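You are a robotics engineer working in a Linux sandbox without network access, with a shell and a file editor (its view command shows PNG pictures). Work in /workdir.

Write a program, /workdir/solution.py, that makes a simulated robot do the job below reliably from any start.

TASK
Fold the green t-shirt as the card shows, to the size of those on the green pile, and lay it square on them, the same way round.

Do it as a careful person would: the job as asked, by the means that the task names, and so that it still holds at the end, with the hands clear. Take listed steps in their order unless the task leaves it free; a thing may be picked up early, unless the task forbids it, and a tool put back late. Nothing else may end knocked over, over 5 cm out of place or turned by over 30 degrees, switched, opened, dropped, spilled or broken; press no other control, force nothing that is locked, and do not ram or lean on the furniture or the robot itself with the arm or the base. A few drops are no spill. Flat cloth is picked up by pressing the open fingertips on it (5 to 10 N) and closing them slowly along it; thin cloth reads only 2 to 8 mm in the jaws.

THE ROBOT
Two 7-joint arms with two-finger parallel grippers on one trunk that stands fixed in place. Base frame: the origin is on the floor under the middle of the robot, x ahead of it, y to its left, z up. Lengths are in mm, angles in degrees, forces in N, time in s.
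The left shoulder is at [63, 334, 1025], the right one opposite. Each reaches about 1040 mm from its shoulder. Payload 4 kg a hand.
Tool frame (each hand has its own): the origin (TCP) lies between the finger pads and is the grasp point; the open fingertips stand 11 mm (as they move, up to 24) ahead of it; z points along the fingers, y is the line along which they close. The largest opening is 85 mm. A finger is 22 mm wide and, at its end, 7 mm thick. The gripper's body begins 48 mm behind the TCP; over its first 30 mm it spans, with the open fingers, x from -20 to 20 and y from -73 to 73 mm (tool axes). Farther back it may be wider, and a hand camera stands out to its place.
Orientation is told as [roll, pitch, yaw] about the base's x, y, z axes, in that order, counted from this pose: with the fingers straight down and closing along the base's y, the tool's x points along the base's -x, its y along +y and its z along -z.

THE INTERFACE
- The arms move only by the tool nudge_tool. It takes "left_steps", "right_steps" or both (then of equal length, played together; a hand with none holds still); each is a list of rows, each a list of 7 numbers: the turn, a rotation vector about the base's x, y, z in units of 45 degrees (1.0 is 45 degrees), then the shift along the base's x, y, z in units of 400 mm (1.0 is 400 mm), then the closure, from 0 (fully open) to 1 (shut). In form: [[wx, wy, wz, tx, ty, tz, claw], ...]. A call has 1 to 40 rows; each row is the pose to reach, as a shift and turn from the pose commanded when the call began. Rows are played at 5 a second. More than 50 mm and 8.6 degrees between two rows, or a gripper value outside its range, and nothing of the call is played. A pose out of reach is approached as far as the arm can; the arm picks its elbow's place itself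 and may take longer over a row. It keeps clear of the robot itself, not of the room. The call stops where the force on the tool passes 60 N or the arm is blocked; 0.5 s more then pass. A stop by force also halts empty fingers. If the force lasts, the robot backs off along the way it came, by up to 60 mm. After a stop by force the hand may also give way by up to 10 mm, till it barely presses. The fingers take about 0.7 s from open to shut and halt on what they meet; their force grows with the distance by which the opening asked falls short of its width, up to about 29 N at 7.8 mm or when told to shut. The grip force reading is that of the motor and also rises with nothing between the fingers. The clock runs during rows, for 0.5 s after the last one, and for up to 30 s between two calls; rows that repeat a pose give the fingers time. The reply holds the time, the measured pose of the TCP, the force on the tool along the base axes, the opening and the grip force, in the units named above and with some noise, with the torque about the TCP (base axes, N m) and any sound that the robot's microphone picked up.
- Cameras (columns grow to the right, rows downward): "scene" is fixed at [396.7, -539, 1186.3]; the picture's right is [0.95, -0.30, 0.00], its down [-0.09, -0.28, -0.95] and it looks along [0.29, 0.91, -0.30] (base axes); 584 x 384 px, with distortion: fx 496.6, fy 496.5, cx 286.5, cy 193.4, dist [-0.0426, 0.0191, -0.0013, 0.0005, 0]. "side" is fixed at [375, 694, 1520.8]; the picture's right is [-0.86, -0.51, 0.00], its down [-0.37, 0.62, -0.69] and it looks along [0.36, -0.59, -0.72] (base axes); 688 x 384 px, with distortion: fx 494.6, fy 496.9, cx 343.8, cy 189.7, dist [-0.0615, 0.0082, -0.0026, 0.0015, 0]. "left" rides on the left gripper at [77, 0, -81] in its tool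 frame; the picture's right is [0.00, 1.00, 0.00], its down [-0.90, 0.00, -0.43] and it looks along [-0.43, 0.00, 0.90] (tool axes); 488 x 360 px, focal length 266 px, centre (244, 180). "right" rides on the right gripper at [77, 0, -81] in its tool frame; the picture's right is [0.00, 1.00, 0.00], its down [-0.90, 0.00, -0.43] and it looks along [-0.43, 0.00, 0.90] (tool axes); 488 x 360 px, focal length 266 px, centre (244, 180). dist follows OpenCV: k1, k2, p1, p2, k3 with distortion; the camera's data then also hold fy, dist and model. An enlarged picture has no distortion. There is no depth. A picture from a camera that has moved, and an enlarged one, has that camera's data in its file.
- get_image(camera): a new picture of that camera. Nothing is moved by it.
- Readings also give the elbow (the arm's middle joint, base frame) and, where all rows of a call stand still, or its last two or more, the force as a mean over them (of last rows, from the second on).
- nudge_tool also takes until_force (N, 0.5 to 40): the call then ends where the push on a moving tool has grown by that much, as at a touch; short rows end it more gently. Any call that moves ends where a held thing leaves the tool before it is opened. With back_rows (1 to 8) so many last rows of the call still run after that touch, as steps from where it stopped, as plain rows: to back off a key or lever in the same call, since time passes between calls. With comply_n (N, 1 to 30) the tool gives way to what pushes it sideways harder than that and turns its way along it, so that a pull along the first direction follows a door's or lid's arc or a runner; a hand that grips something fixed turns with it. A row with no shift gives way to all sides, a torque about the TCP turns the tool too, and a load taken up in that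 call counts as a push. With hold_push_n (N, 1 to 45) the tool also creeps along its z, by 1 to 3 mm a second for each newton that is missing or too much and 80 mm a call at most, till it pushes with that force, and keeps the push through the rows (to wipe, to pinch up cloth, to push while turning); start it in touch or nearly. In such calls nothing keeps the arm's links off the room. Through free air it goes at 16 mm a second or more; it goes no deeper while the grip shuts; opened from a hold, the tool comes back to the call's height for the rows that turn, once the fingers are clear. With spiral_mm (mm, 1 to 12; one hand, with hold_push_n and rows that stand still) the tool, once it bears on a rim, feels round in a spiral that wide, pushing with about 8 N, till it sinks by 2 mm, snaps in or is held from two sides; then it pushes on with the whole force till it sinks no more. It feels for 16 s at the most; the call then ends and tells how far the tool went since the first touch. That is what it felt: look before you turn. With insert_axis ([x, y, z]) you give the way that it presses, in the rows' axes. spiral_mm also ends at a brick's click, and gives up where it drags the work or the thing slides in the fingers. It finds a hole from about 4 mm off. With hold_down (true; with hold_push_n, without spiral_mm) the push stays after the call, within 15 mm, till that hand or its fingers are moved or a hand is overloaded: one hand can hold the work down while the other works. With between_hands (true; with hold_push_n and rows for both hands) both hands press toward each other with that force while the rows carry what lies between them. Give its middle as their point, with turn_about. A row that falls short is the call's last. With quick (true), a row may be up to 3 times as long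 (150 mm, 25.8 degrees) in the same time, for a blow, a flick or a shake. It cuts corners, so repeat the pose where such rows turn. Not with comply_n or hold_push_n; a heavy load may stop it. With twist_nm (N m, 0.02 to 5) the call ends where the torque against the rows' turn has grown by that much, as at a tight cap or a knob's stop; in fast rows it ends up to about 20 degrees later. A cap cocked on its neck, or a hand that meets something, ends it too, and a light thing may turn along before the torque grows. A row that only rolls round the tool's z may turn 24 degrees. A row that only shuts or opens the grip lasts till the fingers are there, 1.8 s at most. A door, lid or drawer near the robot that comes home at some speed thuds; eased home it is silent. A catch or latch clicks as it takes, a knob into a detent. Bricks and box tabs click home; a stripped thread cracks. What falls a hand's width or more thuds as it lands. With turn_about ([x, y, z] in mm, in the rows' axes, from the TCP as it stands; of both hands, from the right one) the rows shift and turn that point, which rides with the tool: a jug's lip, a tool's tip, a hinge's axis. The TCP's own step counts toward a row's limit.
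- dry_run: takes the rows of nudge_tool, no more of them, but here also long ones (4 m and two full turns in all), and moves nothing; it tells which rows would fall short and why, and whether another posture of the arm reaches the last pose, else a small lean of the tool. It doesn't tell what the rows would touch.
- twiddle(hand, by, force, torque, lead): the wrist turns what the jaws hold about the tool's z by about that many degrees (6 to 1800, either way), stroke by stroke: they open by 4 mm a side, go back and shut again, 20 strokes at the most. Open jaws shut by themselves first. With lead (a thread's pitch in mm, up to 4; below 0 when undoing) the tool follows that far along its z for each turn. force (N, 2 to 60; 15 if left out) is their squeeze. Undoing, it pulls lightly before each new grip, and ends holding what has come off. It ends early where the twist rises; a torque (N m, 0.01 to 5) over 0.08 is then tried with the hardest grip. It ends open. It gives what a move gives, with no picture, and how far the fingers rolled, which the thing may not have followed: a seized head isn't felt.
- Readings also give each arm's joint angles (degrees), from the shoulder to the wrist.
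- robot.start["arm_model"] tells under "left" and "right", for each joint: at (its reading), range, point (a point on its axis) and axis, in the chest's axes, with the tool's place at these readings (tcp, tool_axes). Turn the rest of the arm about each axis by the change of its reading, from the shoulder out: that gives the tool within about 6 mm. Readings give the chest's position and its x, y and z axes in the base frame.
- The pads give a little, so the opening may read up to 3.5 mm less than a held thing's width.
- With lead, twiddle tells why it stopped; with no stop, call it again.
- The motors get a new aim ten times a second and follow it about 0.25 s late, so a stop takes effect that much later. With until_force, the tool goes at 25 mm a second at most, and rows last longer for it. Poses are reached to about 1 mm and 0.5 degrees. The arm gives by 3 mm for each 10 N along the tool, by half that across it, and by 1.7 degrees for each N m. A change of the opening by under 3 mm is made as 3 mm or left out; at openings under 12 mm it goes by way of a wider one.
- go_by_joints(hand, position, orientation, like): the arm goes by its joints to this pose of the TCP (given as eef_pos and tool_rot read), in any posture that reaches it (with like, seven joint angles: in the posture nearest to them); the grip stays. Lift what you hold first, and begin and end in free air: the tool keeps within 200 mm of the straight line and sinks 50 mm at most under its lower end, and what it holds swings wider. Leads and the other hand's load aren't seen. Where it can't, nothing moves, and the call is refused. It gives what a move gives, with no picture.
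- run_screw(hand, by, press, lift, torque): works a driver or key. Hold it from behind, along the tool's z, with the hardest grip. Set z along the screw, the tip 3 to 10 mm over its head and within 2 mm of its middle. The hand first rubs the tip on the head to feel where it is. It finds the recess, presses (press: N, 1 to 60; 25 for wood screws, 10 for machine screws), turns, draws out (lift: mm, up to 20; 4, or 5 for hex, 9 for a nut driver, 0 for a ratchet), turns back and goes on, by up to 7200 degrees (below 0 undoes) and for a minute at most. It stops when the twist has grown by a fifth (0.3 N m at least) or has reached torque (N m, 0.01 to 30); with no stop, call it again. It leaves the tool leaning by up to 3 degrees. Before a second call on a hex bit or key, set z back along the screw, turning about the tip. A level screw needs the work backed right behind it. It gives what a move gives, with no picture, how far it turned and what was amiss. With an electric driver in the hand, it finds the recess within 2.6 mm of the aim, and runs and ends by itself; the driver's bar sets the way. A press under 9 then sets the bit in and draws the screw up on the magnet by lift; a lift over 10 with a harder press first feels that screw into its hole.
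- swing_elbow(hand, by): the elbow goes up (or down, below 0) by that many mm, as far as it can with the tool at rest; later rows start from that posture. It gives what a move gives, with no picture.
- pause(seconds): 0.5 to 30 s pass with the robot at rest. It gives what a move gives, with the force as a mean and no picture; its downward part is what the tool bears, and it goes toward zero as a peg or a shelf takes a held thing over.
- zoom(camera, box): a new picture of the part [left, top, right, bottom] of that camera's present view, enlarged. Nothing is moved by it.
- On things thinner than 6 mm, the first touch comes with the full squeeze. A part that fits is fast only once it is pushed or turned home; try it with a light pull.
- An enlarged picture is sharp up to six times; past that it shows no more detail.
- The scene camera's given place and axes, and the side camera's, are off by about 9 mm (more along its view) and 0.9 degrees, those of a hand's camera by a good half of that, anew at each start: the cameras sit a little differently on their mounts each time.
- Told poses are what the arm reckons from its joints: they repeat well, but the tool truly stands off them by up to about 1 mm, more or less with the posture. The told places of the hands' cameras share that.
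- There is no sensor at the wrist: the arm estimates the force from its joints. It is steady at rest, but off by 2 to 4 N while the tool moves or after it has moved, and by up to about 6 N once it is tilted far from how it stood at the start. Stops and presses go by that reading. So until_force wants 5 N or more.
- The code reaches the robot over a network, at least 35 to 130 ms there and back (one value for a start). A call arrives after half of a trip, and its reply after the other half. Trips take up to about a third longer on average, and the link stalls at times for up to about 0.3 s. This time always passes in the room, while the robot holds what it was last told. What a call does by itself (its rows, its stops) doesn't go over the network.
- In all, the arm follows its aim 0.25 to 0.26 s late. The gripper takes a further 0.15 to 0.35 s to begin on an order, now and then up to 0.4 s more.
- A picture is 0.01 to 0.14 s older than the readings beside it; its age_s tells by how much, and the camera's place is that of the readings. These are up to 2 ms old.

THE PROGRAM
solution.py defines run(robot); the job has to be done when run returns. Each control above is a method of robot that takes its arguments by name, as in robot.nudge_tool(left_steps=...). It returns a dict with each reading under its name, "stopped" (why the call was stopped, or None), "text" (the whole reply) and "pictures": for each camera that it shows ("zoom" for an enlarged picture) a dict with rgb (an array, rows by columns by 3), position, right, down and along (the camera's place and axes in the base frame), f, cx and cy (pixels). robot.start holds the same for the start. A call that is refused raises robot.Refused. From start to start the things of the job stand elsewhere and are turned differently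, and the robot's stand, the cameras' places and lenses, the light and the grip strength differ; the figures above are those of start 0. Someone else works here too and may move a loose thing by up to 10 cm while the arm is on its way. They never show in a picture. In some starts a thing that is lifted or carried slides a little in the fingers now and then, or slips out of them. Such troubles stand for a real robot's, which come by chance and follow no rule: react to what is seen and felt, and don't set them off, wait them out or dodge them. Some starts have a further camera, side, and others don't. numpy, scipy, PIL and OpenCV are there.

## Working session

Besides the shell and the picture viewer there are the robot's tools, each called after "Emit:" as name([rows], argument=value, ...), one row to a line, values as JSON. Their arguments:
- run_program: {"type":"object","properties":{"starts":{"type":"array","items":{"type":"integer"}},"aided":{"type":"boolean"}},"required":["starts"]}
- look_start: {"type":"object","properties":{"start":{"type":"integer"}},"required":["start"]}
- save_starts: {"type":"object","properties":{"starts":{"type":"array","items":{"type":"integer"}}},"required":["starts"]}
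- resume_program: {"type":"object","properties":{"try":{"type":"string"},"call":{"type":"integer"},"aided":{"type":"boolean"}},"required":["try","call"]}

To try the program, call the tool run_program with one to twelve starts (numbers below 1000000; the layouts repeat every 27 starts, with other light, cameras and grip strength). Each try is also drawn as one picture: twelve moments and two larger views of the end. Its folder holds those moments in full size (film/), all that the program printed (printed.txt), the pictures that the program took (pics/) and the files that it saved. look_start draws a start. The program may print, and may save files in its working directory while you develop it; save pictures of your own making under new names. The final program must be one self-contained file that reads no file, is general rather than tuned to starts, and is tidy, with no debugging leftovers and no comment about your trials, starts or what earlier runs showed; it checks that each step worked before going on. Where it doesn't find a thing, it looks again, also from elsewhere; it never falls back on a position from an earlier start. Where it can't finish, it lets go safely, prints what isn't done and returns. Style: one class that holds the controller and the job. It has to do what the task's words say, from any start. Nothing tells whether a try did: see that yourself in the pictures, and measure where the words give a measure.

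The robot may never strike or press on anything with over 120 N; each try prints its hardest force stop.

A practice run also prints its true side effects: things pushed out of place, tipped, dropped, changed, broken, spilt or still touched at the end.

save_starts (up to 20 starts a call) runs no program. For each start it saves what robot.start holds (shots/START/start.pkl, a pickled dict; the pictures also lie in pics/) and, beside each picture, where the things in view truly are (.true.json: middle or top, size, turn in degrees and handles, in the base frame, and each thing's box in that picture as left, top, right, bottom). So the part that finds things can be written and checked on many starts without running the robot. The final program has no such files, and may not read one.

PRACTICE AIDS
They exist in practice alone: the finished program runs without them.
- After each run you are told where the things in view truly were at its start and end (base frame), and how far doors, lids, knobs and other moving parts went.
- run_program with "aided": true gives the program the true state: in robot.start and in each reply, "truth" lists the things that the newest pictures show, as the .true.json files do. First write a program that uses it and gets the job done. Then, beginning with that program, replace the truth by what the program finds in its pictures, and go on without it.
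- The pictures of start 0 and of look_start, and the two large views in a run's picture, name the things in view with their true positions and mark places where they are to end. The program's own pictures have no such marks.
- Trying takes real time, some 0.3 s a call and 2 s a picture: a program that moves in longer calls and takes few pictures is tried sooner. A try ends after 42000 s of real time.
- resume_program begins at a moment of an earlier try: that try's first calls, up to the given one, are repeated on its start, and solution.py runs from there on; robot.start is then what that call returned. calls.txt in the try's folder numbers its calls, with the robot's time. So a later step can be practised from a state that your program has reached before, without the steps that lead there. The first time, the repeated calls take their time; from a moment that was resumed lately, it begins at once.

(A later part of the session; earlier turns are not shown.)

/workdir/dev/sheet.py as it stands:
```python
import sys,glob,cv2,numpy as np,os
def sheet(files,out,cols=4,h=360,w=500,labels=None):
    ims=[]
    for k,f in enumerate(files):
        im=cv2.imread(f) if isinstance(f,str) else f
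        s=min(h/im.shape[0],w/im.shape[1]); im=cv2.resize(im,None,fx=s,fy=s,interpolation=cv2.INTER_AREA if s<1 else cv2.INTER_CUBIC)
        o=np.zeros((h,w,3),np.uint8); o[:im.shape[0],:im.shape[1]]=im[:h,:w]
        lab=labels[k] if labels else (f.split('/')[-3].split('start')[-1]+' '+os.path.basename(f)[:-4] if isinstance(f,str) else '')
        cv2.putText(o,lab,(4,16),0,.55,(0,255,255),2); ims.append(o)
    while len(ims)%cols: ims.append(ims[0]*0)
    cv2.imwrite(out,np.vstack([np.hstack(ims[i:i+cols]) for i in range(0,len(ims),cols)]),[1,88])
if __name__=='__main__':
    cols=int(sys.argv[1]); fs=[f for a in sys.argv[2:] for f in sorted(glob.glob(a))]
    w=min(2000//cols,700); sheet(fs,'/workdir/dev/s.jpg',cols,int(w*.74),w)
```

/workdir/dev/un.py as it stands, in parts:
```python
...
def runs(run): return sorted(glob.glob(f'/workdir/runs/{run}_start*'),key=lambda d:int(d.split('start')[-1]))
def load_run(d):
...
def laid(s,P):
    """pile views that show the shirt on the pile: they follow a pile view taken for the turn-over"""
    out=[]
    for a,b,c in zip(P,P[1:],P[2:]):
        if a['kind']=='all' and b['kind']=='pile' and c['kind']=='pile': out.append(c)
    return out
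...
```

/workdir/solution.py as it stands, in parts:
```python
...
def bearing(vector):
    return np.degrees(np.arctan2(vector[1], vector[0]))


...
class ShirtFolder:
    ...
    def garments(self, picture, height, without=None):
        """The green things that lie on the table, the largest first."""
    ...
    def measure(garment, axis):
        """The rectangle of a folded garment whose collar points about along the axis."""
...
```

View /workdir/dev/s.jpg

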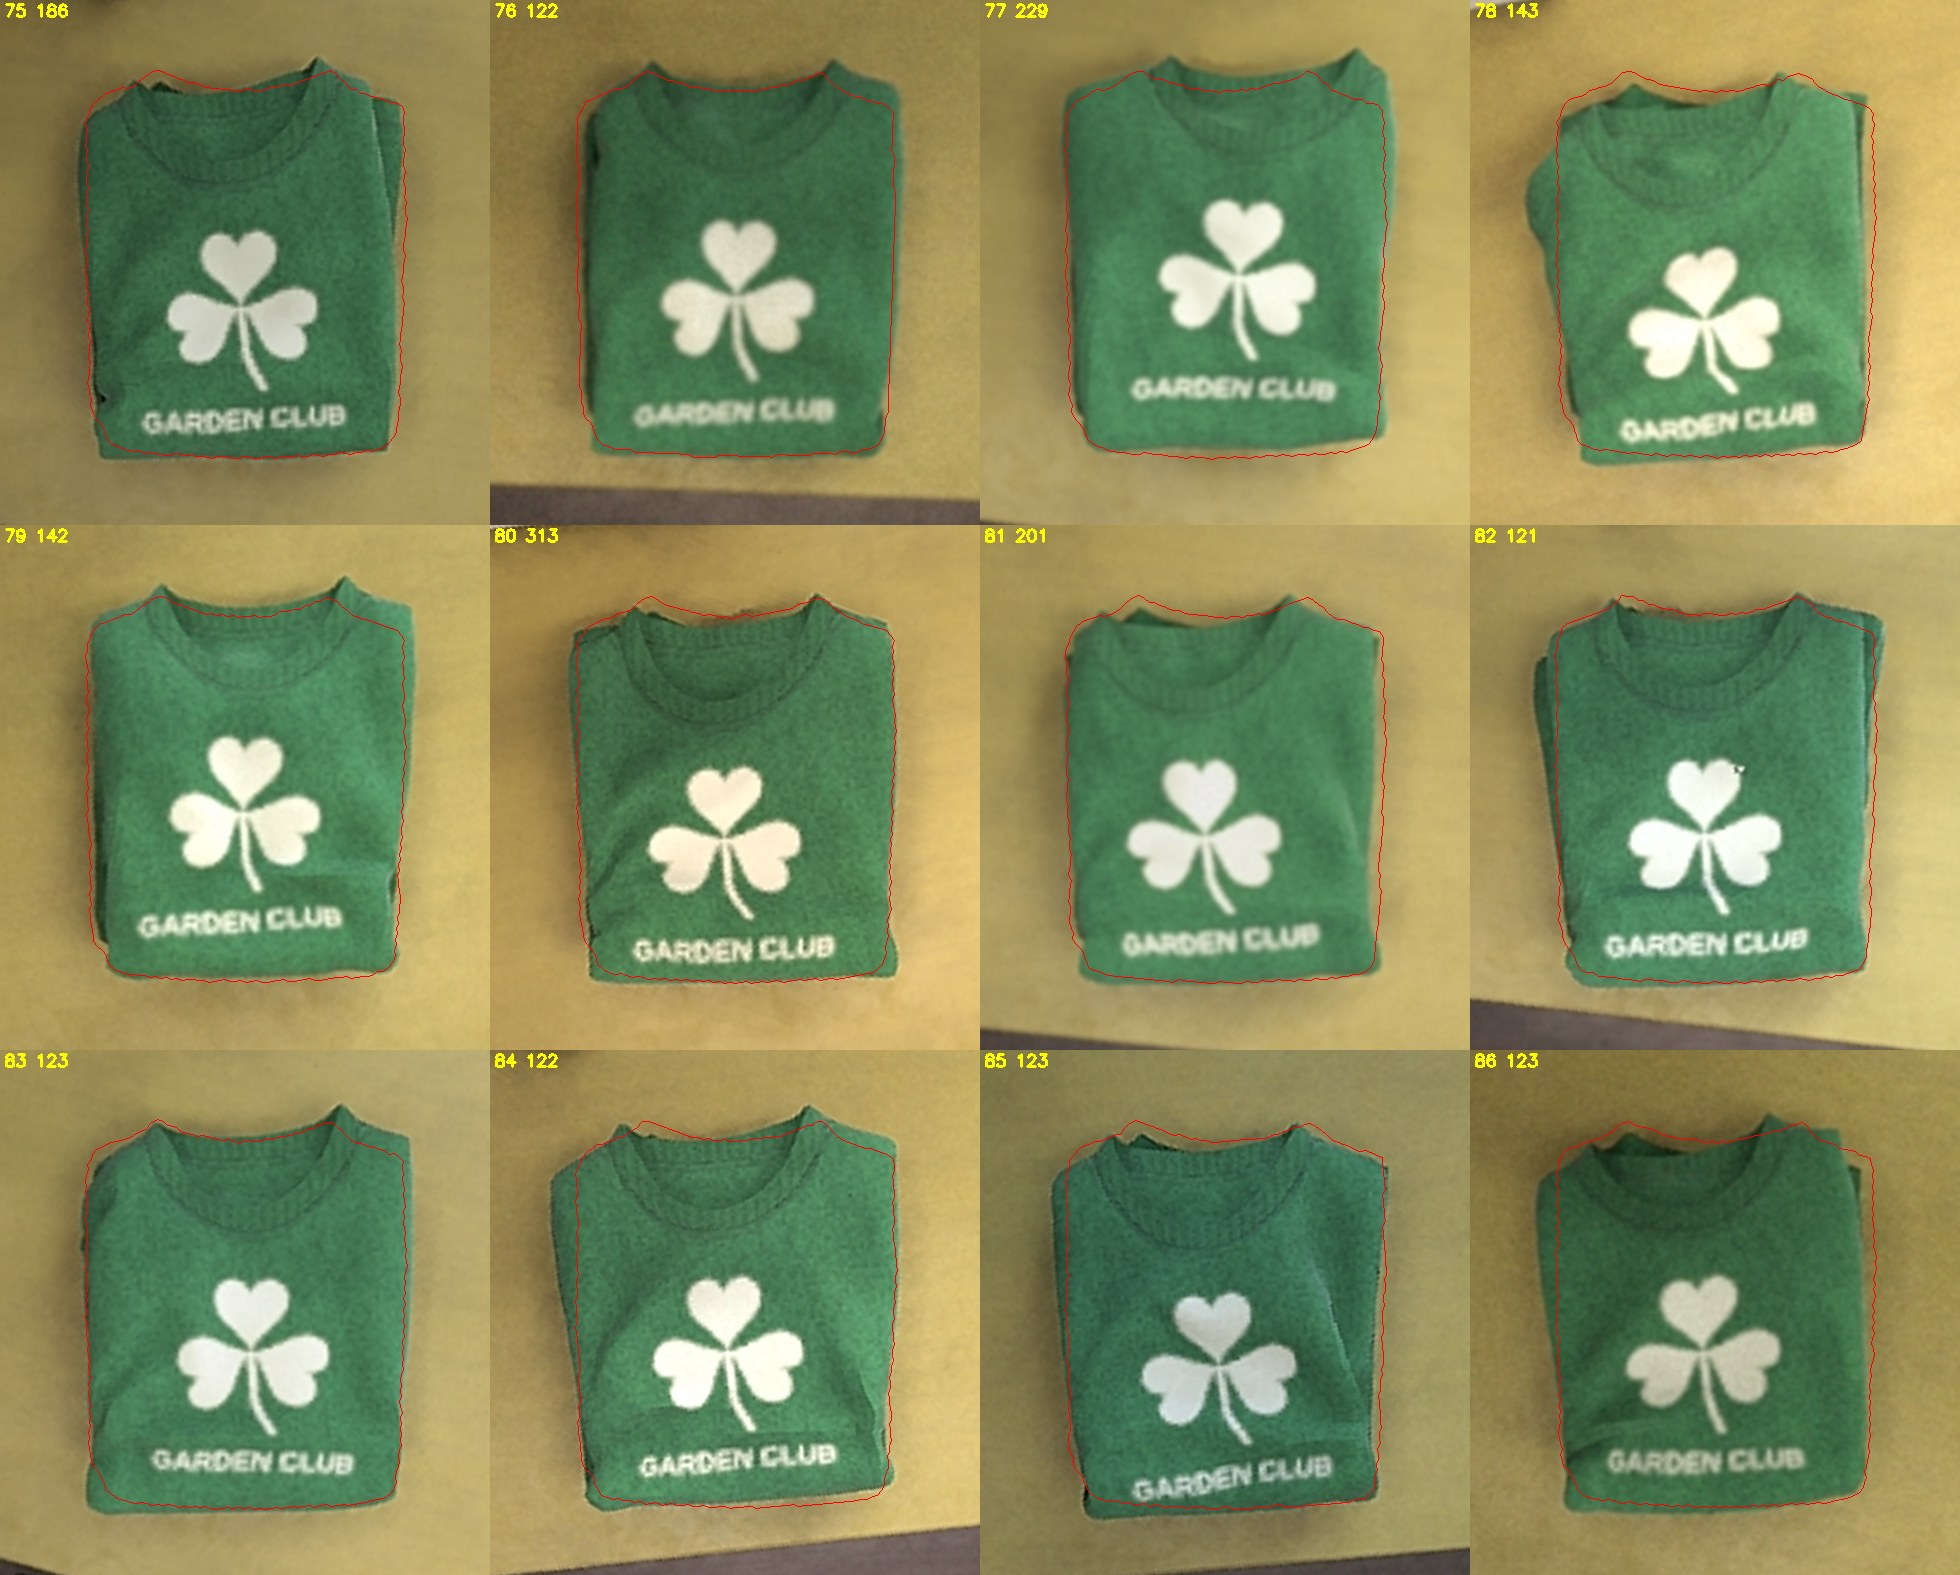

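View /workdir/dev/a.jpg

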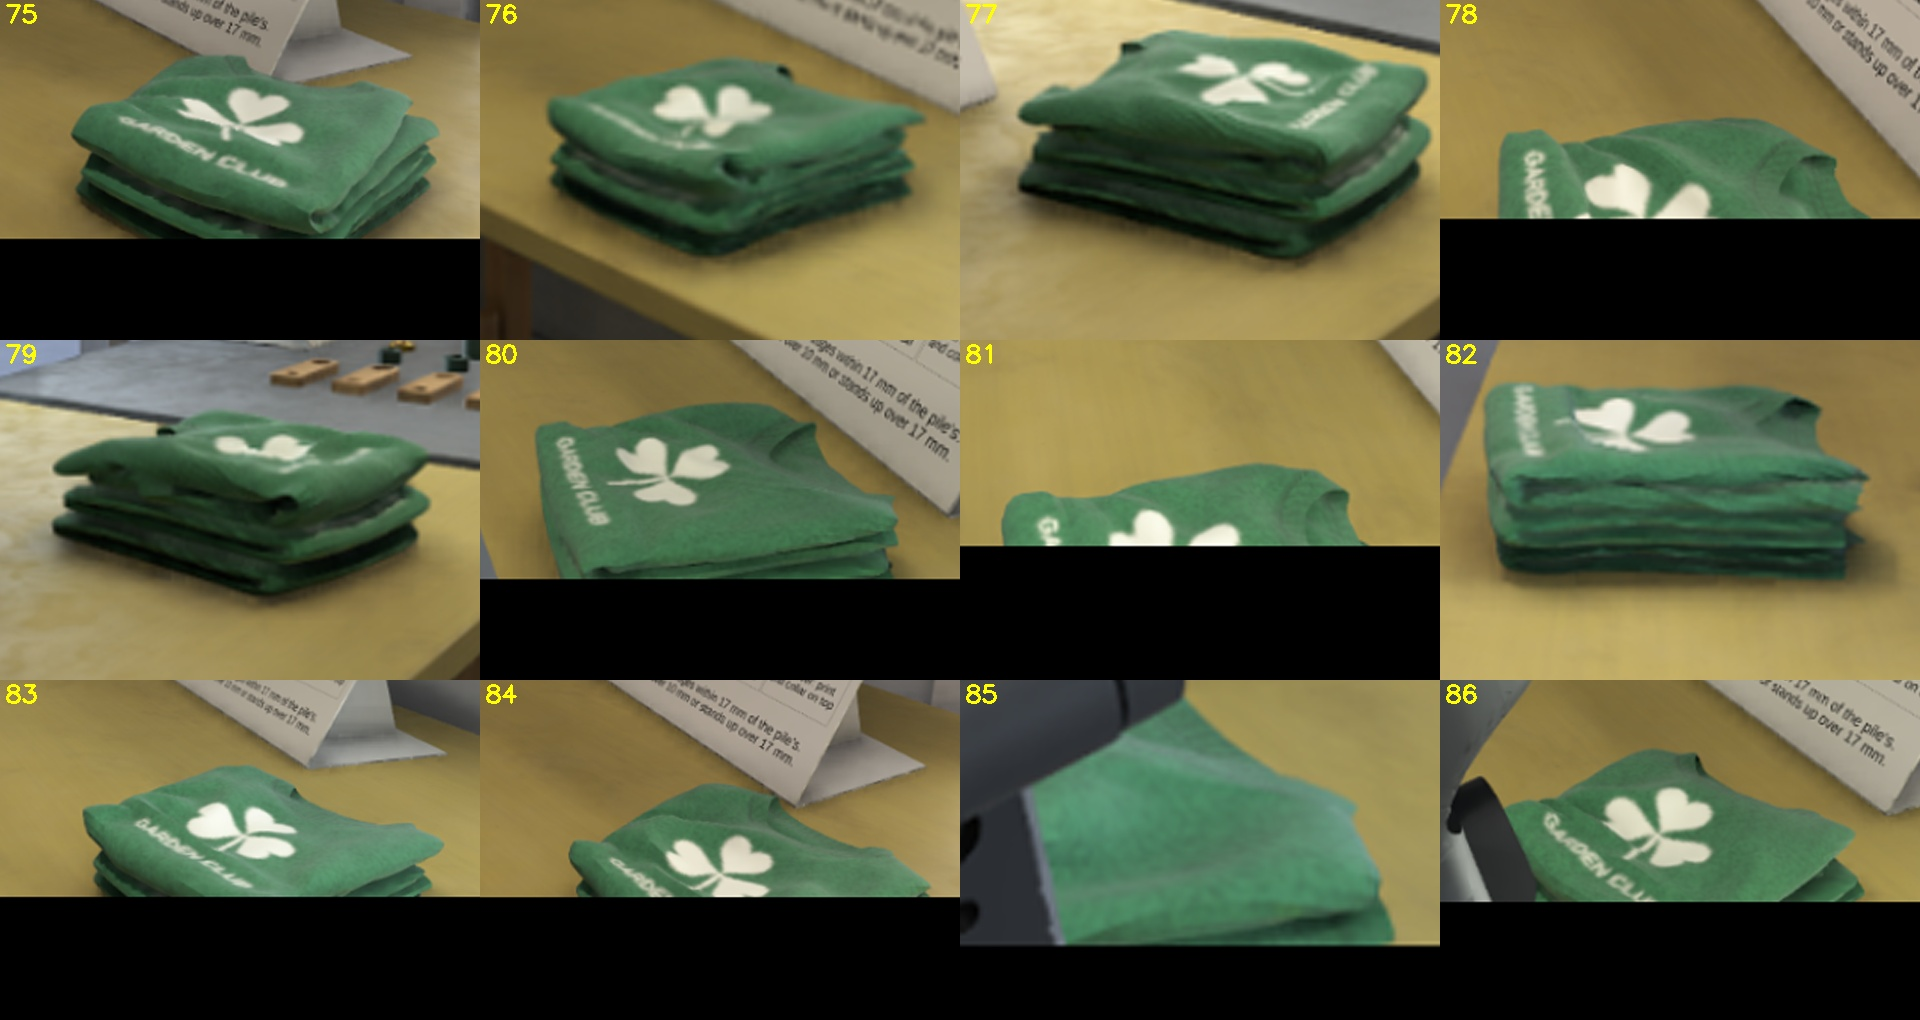

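```bash
cd /workdir/dev; cat > /tmp/t.py <<'E'
import sys; sys.path.insert(0,'/workdir/dev')
from un import *
for d in runs('022'):
    s,P=load_run(d); p=laid(s,P)[-1]
    g=min(s.garments(p,41.3+15),key=lambda g:np.linalg.norm(g['centre']-s.pile['middle'])); b=s.measure(g,s.pile['axis'])
    print(d.split('start')[-1],f"{b['width']:.0f}x{b['length']:.0f} sticks out {b['out']:.1f} turned {bearing(b['axis'])-bearing(s.pile['axis']):.1f}")
E
python3 /tmp/t.py; cd /workdir; grep -c "Looking again" runs/022_start*/printed.txt | tr '\n' ' '; echo; grep -nE "open\(|pickle|truth|sys\.|os\.|TODO|debug|trial|run 0" solution.py; grep -nE "^(import|from|class|def) " solution.py; awk 'length>120' solution.py; python3 - <<'E'
import ast,re
src=open('/workdir/solution.py').read(); t=ast.parse(src)
names=[n.name for n in ast.walk(t) if isinstance(n,ast.FunctionDef)]
print('unused:',[n for n in names if len(re.findall(r'\b'+n+r'\b',src))<2 and n not in('run','__init__')])
E
cmp solution.py runs/022_start86/solution.py && echo "solution.py is the file that was run"
```

```text
75 175x224 sticks out 6.5 turned 1.1
76 178x226 sticks out 2.9 turned -1.8
77 178x227 sticks out 6.6 turned -0.1
78 177x215 sticks out 11.7 turned 6.4
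79 177x228 sticks out 5.0 turned -1.6
80 180x217 sticks out 4.1 turned 1.7
81 173x218 sticks out 2.9 turned 1.0
82 180x219 sticks out 13.1 turned 2.0
83 181x231 sticks out 5.3 turned -1.2
84 187x223 sticks out 6.4 turned 2.6
85 178x220 sticks out 10.2 turned 1.7
86 179x220 sticks out 4.1 turned 4.2
runs/022_start75/printed.txt:0 runs/022_start76/printed.txt:0 runs/022_start77/printed.txt:0 runs/022_start78/printed.txt:0 runs/022_start79/printed.txt:0 runs/022_start80/printed.txt:0 runs/022_start81/printed.txt:0 runs/022_start82/printed.txt:0 runs/022_start83/printed.txt:0 runs/022_start84/printed.txt:0 runs/022_start85/printed.txt:0 runs/022_start86/printed.txt:0 
8:from itertools import cycle
10:import cv2
11:import numpy as np
12:from scipy.optimize import least_squares
13:from scipy.spatial import cKDTree
14:from scipy.spatial.transform import Rotation
39:def unit(degrees):
43:def bearing(vector):
47:def normed(vector):
51:def turning(degrees):
55:def mirror_in(line):
59:def nearest_turn(angle, to, period=360):
64:def disc(radius):
68:def points_of(mask):
72:class ShirtFolder:
983:def run(robot):
unused: []
solution.py is the file that was run
```

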